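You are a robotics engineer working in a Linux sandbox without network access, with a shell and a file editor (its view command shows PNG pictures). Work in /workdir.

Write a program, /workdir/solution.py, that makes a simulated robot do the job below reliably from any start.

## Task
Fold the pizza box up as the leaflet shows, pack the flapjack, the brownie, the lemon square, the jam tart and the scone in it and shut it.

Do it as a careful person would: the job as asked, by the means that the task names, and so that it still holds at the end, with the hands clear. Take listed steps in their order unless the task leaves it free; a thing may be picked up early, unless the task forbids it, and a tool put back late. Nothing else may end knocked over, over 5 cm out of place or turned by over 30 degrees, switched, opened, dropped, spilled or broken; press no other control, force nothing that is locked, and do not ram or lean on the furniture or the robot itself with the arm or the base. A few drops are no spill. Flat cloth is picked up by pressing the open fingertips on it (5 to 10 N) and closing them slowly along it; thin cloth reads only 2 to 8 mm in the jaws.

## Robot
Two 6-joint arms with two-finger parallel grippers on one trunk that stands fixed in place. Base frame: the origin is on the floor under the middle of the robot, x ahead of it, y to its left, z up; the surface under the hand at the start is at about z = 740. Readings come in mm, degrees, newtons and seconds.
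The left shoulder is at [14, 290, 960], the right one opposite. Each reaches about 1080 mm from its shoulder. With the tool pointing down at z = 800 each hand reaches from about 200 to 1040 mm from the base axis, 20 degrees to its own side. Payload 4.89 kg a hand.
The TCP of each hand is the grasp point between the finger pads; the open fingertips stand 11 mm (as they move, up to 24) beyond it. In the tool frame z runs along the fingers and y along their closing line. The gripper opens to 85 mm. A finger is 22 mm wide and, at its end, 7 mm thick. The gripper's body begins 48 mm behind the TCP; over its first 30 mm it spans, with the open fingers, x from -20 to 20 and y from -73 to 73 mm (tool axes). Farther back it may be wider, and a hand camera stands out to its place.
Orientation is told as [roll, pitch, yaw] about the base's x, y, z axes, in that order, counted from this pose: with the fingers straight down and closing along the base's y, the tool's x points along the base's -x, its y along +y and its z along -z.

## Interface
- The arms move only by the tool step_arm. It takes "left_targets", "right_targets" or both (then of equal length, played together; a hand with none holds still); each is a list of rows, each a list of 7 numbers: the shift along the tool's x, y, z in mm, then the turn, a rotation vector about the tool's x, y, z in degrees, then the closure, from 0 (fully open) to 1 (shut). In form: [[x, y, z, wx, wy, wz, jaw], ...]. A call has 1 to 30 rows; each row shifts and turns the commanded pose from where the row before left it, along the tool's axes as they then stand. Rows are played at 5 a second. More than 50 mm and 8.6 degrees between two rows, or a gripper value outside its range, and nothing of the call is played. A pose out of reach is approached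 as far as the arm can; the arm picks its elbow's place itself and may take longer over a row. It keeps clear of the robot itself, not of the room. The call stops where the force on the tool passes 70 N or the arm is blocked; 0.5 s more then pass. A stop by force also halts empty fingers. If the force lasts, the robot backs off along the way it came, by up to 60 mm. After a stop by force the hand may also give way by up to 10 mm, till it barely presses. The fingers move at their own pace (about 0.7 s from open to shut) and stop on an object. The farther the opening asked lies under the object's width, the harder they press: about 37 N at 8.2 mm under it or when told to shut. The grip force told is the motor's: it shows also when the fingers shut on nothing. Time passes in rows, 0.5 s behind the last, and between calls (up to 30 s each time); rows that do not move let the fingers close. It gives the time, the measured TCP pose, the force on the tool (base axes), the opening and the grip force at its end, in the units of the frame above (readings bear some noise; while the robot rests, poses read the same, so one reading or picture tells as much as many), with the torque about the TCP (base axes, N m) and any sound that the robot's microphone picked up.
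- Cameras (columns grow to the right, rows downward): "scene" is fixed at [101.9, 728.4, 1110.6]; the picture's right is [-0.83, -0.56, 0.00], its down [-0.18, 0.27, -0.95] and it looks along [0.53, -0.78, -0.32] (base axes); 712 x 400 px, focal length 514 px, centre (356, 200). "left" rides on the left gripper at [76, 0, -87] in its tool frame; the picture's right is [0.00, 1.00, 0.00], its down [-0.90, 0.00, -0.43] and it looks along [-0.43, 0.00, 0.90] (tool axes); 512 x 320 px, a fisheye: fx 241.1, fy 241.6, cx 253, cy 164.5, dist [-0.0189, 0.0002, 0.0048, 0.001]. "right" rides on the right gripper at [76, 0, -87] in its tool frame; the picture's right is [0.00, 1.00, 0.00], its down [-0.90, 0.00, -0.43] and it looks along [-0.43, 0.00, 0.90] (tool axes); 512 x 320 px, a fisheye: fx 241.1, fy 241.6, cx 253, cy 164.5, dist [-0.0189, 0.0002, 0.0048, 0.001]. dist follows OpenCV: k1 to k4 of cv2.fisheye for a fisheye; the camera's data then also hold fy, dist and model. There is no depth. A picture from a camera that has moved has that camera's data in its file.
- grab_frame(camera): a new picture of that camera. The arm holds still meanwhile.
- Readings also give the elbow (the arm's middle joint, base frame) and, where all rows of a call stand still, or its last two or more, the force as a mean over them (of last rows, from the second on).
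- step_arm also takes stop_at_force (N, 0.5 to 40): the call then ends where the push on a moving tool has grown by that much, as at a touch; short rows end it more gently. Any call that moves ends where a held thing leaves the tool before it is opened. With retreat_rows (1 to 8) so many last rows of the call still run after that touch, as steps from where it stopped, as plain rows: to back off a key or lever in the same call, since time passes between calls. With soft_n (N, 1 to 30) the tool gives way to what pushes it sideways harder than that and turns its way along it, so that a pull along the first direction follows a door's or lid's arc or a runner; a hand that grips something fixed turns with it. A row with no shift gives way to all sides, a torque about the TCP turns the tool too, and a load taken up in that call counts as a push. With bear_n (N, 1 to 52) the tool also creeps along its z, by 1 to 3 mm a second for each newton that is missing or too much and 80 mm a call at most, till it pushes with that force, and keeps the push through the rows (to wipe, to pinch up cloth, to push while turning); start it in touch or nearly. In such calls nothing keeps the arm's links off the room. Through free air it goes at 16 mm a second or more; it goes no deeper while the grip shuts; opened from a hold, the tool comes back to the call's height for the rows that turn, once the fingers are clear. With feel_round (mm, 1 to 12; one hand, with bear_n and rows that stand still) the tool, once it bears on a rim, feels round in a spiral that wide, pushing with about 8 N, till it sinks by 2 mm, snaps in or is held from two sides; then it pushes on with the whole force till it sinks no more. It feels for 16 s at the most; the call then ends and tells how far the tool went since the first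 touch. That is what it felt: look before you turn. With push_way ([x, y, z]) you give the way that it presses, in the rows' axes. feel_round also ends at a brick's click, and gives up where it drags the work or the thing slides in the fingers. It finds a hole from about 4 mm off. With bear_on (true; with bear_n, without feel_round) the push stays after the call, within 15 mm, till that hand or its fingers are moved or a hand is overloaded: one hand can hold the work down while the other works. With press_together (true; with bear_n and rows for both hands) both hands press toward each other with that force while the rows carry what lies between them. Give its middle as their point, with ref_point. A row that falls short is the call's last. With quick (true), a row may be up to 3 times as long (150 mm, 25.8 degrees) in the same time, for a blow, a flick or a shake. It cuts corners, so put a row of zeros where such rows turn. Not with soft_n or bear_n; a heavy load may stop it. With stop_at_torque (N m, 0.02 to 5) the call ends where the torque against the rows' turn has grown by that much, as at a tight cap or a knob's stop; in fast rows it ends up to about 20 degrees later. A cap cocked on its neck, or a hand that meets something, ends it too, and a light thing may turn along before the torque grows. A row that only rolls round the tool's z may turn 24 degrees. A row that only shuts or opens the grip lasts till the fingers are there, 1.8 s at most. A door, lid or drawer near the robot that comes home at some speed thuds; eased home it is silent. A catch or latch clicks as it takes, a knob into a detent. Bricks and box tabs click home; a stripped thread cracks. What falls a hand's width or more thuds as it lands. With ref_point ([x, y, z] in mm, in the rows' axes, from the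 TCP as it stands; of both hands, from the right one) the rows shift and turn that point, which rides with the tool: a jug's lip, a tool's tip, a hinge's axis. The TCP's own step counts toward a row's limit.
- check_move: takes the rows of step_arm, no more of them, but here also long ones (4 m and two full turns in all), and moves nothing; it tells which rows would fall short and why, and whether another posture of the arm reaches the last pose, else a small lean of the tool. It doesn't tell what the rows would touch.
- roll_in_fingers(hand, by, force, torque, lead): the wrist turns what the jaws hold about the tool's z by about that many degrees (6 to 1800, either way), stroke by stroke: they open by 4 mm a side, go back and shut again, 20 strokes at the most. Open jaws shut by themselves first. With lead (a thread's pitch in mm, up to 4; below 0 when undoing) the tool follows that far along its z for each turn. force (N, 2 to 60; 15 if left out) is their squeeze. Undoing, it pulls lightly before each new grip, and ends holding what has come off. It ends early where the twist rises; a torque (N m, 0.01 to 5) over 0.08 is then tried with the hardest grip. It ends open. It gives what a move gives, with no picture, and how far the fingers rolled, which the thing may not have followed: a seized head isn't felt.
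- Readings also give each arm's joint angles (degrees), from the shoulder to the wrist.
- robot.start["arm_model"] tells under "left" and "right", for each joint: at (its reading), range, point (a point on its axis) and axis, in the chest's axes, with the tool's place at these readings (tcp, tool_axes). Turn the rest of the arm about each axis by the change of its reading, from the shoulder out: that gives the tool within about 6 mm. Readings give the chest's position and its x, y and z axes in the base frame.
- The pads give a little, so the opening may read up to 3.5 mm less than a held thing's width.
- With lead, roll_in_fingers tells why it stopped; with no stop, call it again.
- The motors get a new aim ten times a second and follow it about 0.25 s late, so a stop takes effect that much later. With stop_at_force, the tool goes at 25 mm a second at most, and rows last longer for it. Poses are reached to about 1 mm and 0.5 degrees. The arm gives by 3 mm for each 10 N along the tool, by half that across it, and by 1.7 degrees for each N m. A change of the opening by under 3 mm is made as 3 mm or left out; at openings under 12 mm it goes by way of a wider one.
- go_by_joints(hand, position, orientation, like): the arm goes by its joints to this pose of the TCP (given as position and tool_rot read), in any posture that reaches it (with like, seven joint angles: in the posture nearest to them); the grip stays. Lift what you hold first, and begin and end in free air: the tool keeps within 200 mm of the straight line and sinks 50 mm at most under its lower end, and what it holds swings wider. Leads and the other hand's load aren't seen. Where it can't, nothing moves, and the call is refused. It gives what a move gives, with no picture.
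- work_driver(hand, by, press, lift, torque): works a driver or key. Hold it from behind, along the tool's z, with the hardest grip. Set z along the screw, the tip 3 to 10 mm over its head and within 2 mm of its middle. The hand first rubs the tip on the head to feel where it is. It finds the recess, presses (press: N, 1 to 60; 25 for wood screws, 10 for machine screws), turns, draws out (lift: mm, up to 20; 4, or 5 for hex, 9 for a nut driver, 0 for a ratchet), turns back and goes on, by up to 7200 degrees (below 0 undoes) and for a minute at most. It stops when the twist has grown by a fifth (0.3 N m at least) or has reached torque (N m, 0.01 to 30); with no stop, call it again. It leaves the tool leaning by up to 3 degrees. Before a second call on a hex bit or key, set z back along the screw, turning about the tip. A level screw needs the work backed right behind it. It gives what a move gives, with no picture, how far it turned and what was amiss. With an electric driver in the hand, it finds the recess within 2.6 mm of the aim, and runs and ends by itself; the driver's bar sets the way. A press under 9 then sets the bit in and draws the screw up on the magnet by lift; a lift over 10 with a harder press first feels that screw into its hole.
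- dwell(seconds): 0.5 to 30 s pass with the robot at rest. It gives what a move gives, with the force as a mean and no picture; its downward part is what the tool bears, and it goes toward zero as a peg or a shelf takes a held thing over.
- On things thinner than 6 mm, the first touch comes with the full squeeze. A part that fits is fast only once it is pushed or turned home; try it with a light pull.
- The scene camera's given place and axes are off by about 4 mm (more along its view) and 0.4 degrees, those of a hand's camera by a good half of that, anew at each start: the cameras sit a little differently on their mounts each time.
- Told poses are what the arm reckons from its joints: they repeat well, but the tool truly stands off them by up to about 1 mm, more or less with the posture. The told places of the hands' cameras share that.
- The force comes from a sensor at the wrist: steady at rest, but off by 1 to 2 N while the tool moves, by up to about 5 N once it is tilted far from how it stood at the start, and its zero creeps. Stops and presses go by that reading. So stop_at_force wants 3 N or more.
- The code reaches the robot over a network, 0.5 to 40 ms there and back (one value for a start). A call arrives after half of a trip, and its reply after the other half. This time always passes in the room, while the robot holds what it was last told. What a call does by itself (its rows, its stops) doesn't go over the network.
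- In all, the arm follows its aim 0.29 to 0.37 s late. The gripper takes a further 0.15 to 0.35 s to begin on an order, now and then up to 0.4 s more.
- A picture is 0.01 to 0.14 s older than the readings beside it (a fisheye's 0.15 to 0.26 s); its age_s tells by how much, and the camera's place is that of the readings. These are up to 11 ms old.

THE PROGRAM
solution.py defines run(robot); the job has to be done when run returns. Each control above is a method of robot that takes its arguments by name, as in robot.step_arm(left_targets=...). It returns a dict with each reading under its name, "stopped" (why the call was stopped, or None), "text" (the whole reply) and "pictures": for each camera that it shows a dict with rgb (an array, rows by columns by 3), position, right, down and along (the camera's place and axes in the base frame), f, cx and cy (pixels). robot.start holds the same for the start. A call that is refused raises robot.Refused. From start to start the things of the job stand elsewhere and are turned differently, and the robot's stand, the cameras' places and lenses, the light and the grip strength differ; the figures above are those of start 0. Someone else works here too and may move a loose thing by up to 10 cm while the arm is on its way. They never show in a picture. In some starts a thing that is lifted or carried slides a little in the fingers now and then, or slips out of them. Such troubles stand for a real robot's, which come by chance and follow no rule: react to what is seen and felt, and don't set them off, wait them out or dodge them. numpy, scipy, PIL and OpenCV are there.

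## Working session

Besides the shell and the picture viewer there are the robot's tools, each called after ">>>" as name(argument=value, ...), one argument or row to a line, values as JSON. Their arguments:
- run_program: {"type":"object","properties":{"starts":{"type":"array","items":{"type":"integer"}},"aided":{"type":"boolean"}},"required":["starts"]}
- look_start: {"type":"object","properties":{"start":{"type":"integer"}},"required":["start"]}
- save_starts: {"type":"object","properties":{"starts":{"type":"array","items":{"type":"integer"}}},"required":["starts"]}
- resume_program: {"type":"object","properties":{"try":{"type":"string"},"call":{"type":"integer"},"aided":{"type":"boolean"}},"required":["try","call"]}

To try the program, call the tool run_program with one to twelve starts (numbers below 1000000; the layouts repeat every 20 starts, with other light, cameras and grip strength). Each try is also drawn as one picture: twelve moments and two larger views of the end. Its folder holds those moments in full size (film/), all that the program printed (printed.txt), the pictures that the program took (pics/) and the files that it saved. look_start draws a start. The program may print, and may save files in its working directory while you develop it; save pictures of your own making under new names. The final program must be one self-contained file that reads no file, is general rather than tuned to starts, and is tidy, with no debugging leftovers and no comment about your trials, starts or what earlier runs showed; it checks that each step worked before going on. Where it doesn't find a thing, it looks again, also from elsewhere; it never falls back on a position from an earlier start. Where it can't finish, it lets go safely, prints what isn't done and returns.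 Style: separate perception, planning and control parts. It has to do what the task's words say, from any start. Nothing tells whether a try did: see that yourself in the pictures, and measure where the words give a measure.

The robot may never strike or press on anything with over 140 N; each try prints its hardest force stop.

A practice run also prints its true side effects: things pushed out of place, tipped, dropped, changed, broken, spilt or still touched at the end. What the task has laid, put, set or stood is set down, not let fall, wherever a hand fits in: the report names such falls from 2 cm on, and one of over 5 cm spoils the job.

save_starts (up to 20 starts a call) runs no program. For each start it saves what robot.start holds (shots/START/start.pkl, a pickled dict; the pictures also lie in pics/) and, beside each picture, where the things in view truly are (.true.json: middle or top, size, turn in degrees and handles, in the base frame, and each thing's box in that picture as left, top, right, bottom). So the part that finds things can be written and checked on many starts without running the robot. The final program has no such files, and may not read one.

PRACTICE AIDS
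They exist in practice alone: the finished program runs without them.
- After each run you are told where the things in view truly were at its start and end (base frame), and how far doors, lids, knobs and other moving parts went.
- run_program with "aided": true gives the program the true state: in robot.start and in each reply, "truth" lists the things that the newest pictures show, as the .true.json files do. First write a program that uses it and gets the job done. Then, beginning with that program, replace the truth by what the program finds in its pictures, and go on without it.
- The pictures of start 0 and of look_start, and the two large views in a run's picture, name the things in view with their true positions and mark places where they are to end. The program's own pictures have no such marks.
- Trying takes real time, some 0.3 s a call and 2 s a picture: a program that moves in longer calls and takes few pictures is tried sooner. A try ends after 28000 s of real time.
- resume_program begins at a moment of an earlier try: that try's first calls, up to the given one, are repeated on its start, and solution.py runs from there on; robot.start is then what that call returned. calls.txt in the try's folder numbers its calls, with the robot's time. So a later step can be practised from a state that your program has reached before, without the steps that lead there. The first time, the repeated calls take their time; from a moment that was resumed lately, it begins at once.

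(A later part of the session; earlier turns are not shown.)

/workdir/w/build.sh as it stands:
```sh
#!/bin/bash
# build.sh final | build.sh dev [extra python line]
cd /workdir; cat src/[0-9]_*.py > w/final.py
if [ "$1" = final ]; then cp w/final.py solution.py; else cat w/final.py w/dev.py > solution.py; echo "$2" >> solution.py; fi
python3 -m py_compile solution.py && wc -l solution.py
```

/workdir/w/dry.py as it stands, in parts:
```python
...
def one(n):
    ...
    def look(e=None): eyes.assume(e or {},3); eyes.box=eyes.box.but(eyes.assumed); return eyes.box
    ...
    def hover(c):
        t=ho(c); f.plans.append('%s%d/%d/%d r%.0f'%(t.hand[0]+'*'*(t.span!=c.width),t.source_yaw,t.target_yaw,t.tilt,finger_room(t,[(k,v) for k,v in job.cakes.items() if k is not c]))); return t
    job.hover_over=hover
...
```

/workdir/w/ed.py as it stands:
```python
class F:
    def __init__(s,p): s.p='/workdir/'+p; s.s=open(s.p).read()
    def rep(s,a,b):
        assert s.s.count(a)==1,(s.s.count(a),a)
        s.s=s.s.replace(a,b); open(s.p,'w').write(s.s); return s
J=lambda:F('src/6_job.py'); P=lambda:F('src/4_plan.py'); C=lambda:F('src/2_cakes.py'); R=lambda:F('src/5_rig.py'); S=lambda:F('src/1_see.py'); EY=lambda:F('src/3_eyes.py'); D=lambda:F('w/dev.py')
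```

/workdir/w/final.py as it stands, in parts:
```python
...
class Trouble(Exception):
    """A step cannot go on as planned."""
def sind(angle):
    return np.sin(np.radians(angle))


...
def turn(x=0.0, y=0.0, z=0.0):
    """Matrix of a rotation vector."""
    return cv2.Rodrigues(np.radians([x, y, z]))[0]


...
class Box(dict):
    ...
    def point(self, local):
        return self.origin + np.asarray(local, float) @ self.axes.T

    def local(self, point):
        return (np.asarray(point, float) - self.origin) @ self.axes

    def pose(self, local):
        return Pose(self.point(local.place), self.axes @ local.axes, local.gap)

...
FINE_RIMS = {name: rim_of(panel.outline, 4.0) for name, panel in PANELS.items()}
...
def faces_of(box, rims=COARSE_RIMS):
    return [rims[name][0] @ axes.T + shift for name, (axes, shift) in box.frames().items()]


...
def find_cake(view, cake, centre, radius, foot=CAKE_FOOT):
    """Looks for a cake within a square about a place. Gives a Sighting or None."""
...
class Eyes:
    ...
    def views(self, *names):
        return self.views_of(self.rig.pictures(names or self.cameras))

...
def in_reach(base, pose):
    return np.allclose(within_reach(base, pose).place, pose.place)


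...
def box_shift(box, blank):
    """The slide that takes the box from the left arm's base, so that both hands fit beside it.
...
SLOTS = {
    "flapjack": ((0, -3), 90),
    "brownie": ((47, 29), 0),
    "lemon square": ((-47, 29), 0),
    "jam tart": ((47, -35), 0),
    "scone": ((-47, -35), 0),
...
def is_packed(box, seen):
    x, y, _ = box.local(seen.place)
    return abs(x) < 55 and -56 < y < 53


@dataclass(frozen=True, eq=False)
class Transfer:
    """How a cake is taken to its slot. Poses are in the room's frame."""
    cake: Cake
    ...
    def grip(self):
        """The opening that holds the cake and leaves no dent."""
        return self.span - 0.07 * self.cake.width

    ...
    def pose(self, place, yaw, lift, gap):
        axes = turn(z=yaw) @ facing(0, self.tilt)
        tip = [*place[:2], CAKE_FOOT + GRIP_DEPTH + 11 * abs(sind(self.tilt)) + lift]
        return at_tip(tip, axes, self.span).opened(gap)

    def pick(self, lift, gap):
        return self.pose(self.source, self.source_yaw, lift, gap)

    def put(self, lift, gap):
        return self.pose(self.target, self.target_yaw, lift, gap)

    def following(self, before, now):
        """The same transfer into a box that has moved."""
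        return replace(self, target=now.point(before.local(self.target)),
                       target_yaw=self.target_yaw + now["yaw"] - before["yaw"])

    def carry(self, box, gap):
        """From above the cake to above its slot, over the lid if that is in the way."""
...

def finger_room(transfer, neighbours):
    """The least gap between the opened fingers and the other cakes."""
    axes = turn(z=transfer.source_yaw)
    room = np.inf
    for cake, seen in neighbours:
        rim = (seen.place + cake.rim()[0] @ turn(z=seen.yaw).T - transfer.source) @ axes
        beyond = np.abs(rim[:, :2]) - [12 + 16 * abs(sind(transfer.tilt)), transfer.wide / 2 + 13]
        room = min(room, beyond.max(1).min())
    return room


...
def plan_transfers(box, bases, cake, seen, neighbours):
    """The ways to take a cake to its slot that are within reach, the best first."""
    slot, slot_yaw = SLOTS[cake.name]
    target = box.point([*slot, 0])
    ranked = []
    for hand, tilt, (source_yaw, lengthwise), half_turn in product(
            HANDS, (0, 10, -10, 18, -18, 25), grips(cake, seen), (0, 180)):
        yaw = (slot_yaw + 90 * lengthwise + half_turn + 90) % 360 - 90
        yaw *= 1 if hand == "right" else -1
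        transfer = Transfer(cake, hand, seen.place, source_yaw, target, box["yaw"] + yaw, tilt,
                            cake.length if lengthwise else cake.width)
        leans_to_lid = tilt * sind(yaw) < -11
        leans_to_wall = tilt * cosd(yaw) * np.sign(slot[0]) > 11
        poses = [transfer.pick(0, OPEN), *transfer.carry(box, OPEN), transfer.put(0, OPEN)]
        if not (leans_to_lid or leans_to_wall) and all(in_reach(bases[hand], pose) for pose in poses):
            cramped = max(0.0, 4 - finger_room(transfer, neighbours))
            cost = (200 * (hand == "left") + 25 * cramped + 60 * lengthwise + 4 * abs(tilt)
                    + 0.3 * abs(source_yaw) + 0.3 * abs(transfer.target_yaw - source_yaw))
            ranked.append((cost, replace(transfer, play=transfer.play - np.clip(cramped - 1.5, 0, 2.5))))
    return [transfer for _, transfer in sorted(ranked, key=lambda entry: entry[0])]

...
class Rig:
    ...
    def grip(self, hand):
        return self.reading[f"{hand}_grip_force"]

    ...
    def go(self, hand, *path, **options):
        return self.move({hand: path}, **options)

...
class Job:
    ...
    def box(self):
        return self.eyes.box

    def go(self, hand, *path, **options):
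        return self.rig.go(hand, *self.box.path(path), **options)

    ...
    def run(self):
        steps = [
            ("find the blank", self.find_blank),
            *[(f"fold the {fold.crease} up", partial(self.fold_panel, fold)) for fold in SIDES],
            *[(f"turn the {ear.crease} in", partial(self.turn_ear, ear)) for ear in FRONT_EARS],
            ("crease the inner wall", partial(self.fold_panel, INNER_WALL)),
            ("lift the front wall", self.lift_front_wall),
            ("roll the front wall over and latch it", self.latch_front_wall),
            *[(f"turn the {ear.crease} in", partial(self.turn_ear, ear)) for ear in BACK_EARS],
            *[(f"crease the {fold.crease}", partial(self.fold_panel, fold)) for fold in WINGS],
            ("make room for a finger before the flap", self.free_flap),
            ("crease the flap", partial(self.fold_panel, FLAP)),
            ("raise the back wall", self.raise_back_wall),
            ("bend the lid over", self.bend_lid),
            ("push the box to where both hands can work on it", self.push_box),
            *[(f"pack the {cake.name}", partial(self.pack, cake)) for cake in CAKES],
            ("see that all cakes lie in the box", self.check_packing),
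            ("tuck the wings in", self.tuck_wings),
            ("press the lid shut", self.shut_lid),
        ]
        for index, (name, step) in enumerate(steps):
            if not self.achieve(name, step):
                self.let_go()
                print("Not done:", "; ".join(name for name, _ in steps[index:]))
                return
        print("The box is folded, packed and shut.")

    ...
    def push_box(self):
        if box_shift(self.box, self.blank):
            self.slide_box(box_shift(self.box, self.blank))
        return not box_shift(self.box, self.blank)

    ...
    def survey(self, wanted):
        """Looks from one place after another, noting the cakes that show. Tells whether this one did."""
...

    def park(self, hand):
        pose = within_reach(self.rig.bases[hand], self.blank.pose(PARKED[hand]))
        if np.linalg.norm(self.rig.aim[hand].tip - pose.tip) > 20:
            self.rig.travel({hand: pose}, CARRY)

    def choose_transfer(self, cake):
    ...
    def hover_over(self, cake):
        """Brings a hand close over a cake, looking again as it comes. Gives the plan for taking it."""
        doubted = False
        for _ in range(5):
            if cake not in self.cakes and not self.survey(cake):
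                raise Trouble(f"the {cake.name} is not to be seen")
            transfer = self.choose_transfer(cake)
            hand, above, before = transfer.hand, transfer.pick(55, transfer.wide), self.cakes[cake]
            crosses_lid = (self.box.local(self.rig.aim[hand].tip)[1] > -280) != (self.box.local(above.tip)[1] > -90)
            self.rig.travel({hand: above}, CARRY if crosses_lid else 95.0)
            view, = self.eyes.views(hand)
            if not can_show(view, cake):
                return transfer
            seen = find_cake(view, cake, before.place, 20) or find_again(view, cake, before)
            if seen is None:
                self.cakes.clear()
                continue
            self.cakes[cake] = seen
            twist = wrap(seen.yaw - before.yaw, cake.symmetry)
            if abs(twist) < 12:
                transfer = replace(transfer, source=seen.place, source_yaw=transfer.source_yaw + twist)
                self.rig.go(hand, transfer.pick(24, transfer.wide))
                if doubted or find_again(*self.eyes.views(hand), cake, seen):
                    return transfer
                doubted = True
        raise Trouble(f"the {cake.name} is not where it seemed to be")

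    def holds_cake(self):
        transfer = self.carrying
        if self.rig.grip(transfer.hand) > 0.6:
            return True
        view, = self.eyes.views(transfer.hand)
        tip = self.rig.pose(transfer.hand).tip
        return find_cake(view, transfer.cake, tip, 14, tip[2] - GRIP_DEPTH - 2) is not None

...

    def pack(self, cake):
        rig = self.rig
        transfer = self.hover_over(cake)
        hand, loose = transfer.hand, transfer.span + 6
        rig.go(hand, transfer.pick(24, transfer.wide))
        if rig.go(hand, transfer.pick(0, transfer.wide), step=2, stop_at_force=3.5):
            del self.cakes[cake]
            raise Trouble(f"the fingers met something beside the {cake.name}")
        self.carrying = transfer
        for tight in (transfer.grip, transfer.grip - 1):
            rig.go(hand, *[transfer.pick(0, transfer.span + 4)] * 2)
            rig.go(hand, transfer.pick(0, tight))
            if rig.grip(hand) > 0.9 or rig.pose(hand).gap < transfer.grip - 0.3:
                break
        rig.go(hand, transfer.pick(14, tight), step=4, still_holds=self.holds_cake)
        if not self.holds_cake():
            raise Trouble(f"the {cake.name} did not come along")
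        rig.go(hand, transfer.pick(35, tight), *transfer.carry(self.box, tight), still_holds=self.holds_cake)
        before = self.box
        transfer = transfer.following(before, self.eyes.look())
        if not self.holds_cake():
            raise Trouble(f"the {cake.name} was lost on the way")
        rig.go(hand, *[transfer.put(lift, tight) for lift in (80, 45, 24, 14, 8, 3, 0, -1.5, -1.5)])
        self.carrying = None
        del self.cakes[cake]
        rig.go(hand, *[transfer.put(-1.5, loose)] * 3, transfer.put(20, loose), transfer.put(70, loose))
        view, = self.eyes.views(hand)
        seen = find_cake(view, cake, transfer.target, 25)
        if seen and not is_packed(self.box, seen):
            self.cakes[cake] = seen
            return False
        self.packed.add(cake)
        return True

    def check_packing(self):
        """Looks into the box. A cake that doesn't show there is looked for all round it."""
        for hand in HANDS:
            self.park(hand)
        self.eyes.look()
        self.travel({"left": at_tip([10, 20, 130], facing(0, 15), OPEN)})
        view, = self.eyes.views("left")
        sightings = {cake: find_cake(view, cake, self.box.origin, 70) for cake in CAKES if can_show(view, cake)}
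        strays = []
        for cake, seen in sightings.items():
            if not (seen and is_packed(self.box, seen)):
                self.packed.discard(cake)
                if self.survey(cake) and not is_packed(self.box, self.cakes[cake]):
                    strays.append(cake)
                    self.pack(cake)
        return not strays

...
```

```bash
cd /workdir/w; python3 - <<'E'
from ed import *
P().rep('''def finger_room(transfer, neighbours):
    """The least gap between the opened fingers and the other cakes."""
    axes = turn(z=transfer.source_yaw)
    room = np.inf
    for cake, seen in neighbours:
        rim = (seen.place + cake.rim()[0] @ turn(z=seen.yaw).T - transfer.source) @ axes
        beyond = np.abs(rim[:, :2]) - [12 + 16 * abs(sind(transfer.tilt)), transfer.wide / 2 + 13]
        room = min(room, beyond.max(1).min())
    return room
''','''def hand_room(transfer, points):
    """The least gap between these points and the opened hand on its way down to the cake."""
    x, y, z = ((points - transfer.pick(0, transfer.wide).tip) @ turn(z=transfer.source_yaw)).T
    half_x = np.interp(z, [30, 70, 85], [12, 20, 100]) + z * abs(sind(transfer.tilt))
    half_y = np.interp(z, [30, 50, 90], [13, 25, 39]) + transfer.wide / 2
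    return np.maximum(np.abs(x) - half_x, np.abs(y) - half_y).min(initial=np.inf, where=z > 3)
''').rep('''    target = box.point([*slot, 0])
    ranked = []
''','''    target = box.point([*slot, 0])
    card = np.concatenate(faces_of(box, FINE_RIMS))
    obstacles = np.vstack([card, *[at.place + each.rim()[0] @ turn(z=at.yaw).T for each, at in neighbours]])
    ranked = []
''').rep('''        if not (leans_to_lid or leans_to_wall) and all(in_reach(bases[hand], pose) for pose in poses):
            cramped = max(0.0, 4 - finger_room(transfer, neighbours))
''','''        if leans_to_lid or leans_to_wall or hand_room(transfer, card) < 0:
            continue
        if all(in_reach(bases[hand], pose) for pose in poses):
            cramped = max(0.0, 4 - hand_room(transfer, obstacles))
''').rep('''    return abs(x) < 55 and -56 < y < 53
''','''    return abs(x) < 55 and -56 < y < 53


def in_slot(box, cake, seen):
    return is_packed(box, seen) and np.linalg.norm(box.local(seen.place)[:2] - SLOTS[cake.name][0]) < 20
''')
J().rep('''            ("bend the lid over", self.bend_lid),
            ("push the box to where both hands can work on it", self.push_box),
''','''            ("push the box to where both hands can work on it", self.push_box),
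            ("bend the lid over", self.bend_lid),
''').rep('''    def park(self, hand):''','''    def locate(self, cake):
        if cake not in self.cakes and not self.survey(cake):
            raise Trouble(f"the {cake.name} is not to be seen")
        return self.cakes[cake]

    def park(self, hand):''').rep('''            if cake not in self.cakes and not self.survey(cake):
                raise Trouble(f"the {cake.name} is not to be seen")
            transfer = self.choose_transfer(cake)
            hand, above, before = transfer.hand, transfer.pick(55, transfer.wide), self.cakes[cake]
''','''            before = self.locate(cake)
            transfer = self.choose_transfer(cake)
            hand, above = transfer.hand, transfer.pick(55, transfer.wide)
''')
s=J().s; a=s.index('    def pack(self, cake):'); b=s.index('    def check_packing')
J().rep(s[a:b],'''    def pack(self, cake):
        if not in_slot(self.box, cake, self.locate(cake)):
            self.pick_up(self.hover_over(cake))
            seen = self.put_in()
            if seen and not is_packed(self.box, seen):
                self.cakes[cake] = seen
                return False
        del self.cakes[cake]
        self.packed.add(cake)
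        return True

    def pick_up(self, transfer):
        """Shuts the fingers on a cake by small steps, so as not to crush it, and lifts it a little."""
        rig, hand, cake = self.rig, transfer.hand, transfer.cake
        rig.go(hand, transfer.pick(24, transfer.wide))
        if rig.go(hand, transfer.pick(0, transfer.wide), step=2, stop_at_force=3.5):
            del self.cakes[cake]
            raise Trouble(f"the fingers met something beside the {cake.name}")
        self.carrying = transfer
        for tight in (transfer.grip, transfer.grip - 1):
            for gap in (tight + 7, tight + 3.5, tight):
                rig.go(hand, transfer.pick(0, gap))
            if rig.grip(hand) > 0.9 or rig.pose(hand).gap < transfer.grip - 0.3:
                break
        rig.go(hand, transfer.pick(14, tight), step=4, still_holds=self.holds_cake)

    def put_in(self):
        """Takes the lifted cake to its slot without a halt. Gives where it is then seen to lie."""
        rig, before = self.rig, self.box
        transfer = self.carrying.following(before, self.eyes.look())
        hand, tight, loose = transfer.hand, rig.aim[transfer.hand].gap, transfer.span + 6
        if not self.holds_cake():
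            raise Trouble(f"the {transfer.cake.name} did not come along")
        rig.go(hand, transfer.pick(35, tight), *transfer.carry(self.box, tight),
               *[transfer.put(lift, tight) for lift in (45, 24, 14, 8, 3, 0, -1.5, -1.5)], still_holds=self.holds_cake)
        self.carrying = None
        rig.go(hand, *[transfer.put(-1.5, loose)] * 3, transfer.put(20, loose), transfer.put(70, loose))
        return find_cake(*self.eyes.views(hand), transfer.cake, transfer.target, 25)

''')
F('w/dry.py').rep("""f.plans.append('%s%d/%d/%d r%.0f'%(t.hand[0]+'*'*(t.span!=c.width),t.source_yaw,t.target_yaw,t.tilt,finger_room(t,[(k,v) for k,v in job.cakes.items() if k is not c])))""","""f.plans.append('%s%d/%d/%d p%.0f'%(t.hand[0]+'*'*(t.span!=c.width),t.source_yaw,t.target_yaw,t.tilt,t.play))""")
E
./build.sh dev; SLIDE=1 OMP_NUM_THREADS=1 python3 dry.py | cut -c1-200 | grep -v "^fold\|^crease\|^turn"
```

```text
1743 solution.py
3 557 r75/91/0 p6 r-9/1/0 p6 r-3/1/0 p6 r3/1/0 p6 r-6/1/0 p6 
4 550 r-89/-89/0 p6 r7/1/0 p6 r13/1/0 p6 r4/1/0 p6 r-5/1/0 p6 
5 556 r44/91/0 p6 r-40/1/0 p6 r-34/1/0 p6 r2/1/0 p6 r-7/1/0 p6 
6 556 r-88/-89/0 p6 r8/1/0 p6 r14/1/0 p6 r5/1/0 p6 r-4/1/0 p6 
7 546 r-14/-89/0 p6 r-8/1/0 p6 r-2/1/0 p6 r4/1/0 p6 r-5/1/0 p6 
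8 546 r24/91/0 p6 r30/1/0 p6 r36/1/0 p6 r-3/1/0 p6 r3/1/0 p6 
15 549 r80/91/0 p6 r-4/1/0 p6 r2/1/0 p6 r-7/1/0 p6 r-1/1/0 p6 
16 548 r88/91/0 p6 r4/1/0 p6 r10/1/0 p6 r1/1/0 p6 r7/1/0 p6 
17 548 r-78/-89/0 p6 r18/1/-10 p6 r24/1/0 p6 r0/1/0 p6 r6/1/0 p6 
0 545 r26/91/0 p6 r32/1/0 p6 r38/1/0 p6 r-1/1/0 p6 r5/1/0 p6 
1 555 r-45/-89/0 p6 r-39/1/0 p6 r-33/1/0 p6 r3/1/0 p6 r-6/1/0 p6 
2 554 r-30/-89/0 p6 r-24/1/0 p6 r-18/1/0 p6 r3/1/0 p6 r-6/1/0 p6 
9 556 r39/91/0 p6 r45/1/0 p6 r-39/1/0 p6 r-3/1/0 p6 r3/1/10 p6 
10 550 r73/91/0 p6 r-11/1/0 p6 r-5/1/10 p6 r1/1/0 p6 r-8/1/10 p6 
11 549 r86/91/0 p6 r2/1/10 p6 r8/1/0 p6 r-1/1/0 p6 r5/1/0 p6 
12 546 r-2/-89/0 p6 r4/1/0 p6 r10/1/0 p6 r1/1/0 p6 r7/1/0 p6 
13 557 r-85/-89/0 p6 r11/1/0 p6 r17/1/0 p6 r-7/1/0 p6 r-1/1/0 p6 
14 546 r21/91/0 p6 r27/1/0 p6 r33/1/0 p6 r-6/1/0 p6 r0/1/0 p6 
18 555 r-7/-89/0 p6 r-1/1/0 p6 r5/1/0 p6 r-4/1/0 p6 r2/1/0 p6 
19 554 r-22/-89/0 p6 r-16/1/0 p6 r-10/1/0 p6 r-4/1/0 p6 r2/1/0 p6 
lift the front wall | arms 38 palm/palm  L[ 1 93 86] R[  4 -28  14] s0
roll the front wall over and latch it | arms 21 body/link-1  L[-20  88  36] R[58 72 87] s18
make room for a finger before the flap | arms 33 pad-1/link1 T L[  15 -169  113] R[  19 -322   94] s4
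raise the back wall | arms 27 w2/w3  L[ 3 22 15] R[   0 -200  184] s1 | card 2 lbody[ 3. 22. 15.] s0
bend the lid over | card 2 rpad-1[   9. -313.  207.] s18
pack the flapjack | leaflet 2 palm s12
tuck the wings in | card -8 rlink1[-70. -46. 156.] s7
press the lid shut | card -0 lpad1[  4. -54. 118.] s9
```

```bash
cd /workdir/w; python3 - <<'E'
from ed import *
J().rep('''        if box_shift(self.box, self.blank):
            self.slide_box''','''        if box_shift(self.box, self.blank):
            self.park("right")
            self.slide_box''')
E
./build.sh dev; SLIDE=1 OMP_NUM_THREADS=1 python3 dry.py 1 2 9 18 19 17| cut -c1-200 | grep -v "^fold\|^crease\|^turn"; cp -r ../src src_077
```

```text
1744 solution.py
1 558 r-45/-89/0 p6 r-39/1/0 p6 r-33/1/0 p6 r3/1/0 p6 r-6/1/0 p6 
9 559 r39/91/0 p6 r45/1/0 p6 r-39/1/0 p6 r-3/1/0 p6 r3/1/10 p6 
19 557 r-22/-89/0 p6 r-16/1/0 p6 r-10/1/0 p6 r-4/1/0 p6 r2/1/0 p6 
2 557 r-30/-89/0 p6 r-24/1/0 p6 r-18/1/0 p6 r3/1/0 p6 r-6/1/0 p6 
18 558 r-7/-89/0 p6 r-1/1/0 p6 r5/1/0 p6 r-4/1/0 p6 r2/1/0 p6 
17 548 r-78/-89/0 p6 r18/1/-10 p6 r24/1/0 p6 r0/1/0 p6 r6/1/0 p6 
lift the front wall | arms 38 palm/palm  L[ 1 93 86] R[  4 -28  14] s17
roll the front wall over and latch it | arms 21 body/link-1  L[-20  88  36] R[58 72 87] s18
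make room for a finger before the flap | arms 33 pad-1/link1 T L[  15 -169  113] R[  19 -322   94] s17
raise the back wall | arms 27 w2/w3  L[ 3 22 15] R[   0 -200  184] s1 | card 2 lbody[ 3. 22. 15.] s17
push the box to where both hands can work on it | card 2 lbody[ 3. 22. 15.] s18
tuck the wings in | card -8 rlink1[ -68. -146.  156.] s2
press the lid shut | card -0 lpad1[  4. -54. 118.] s9
```

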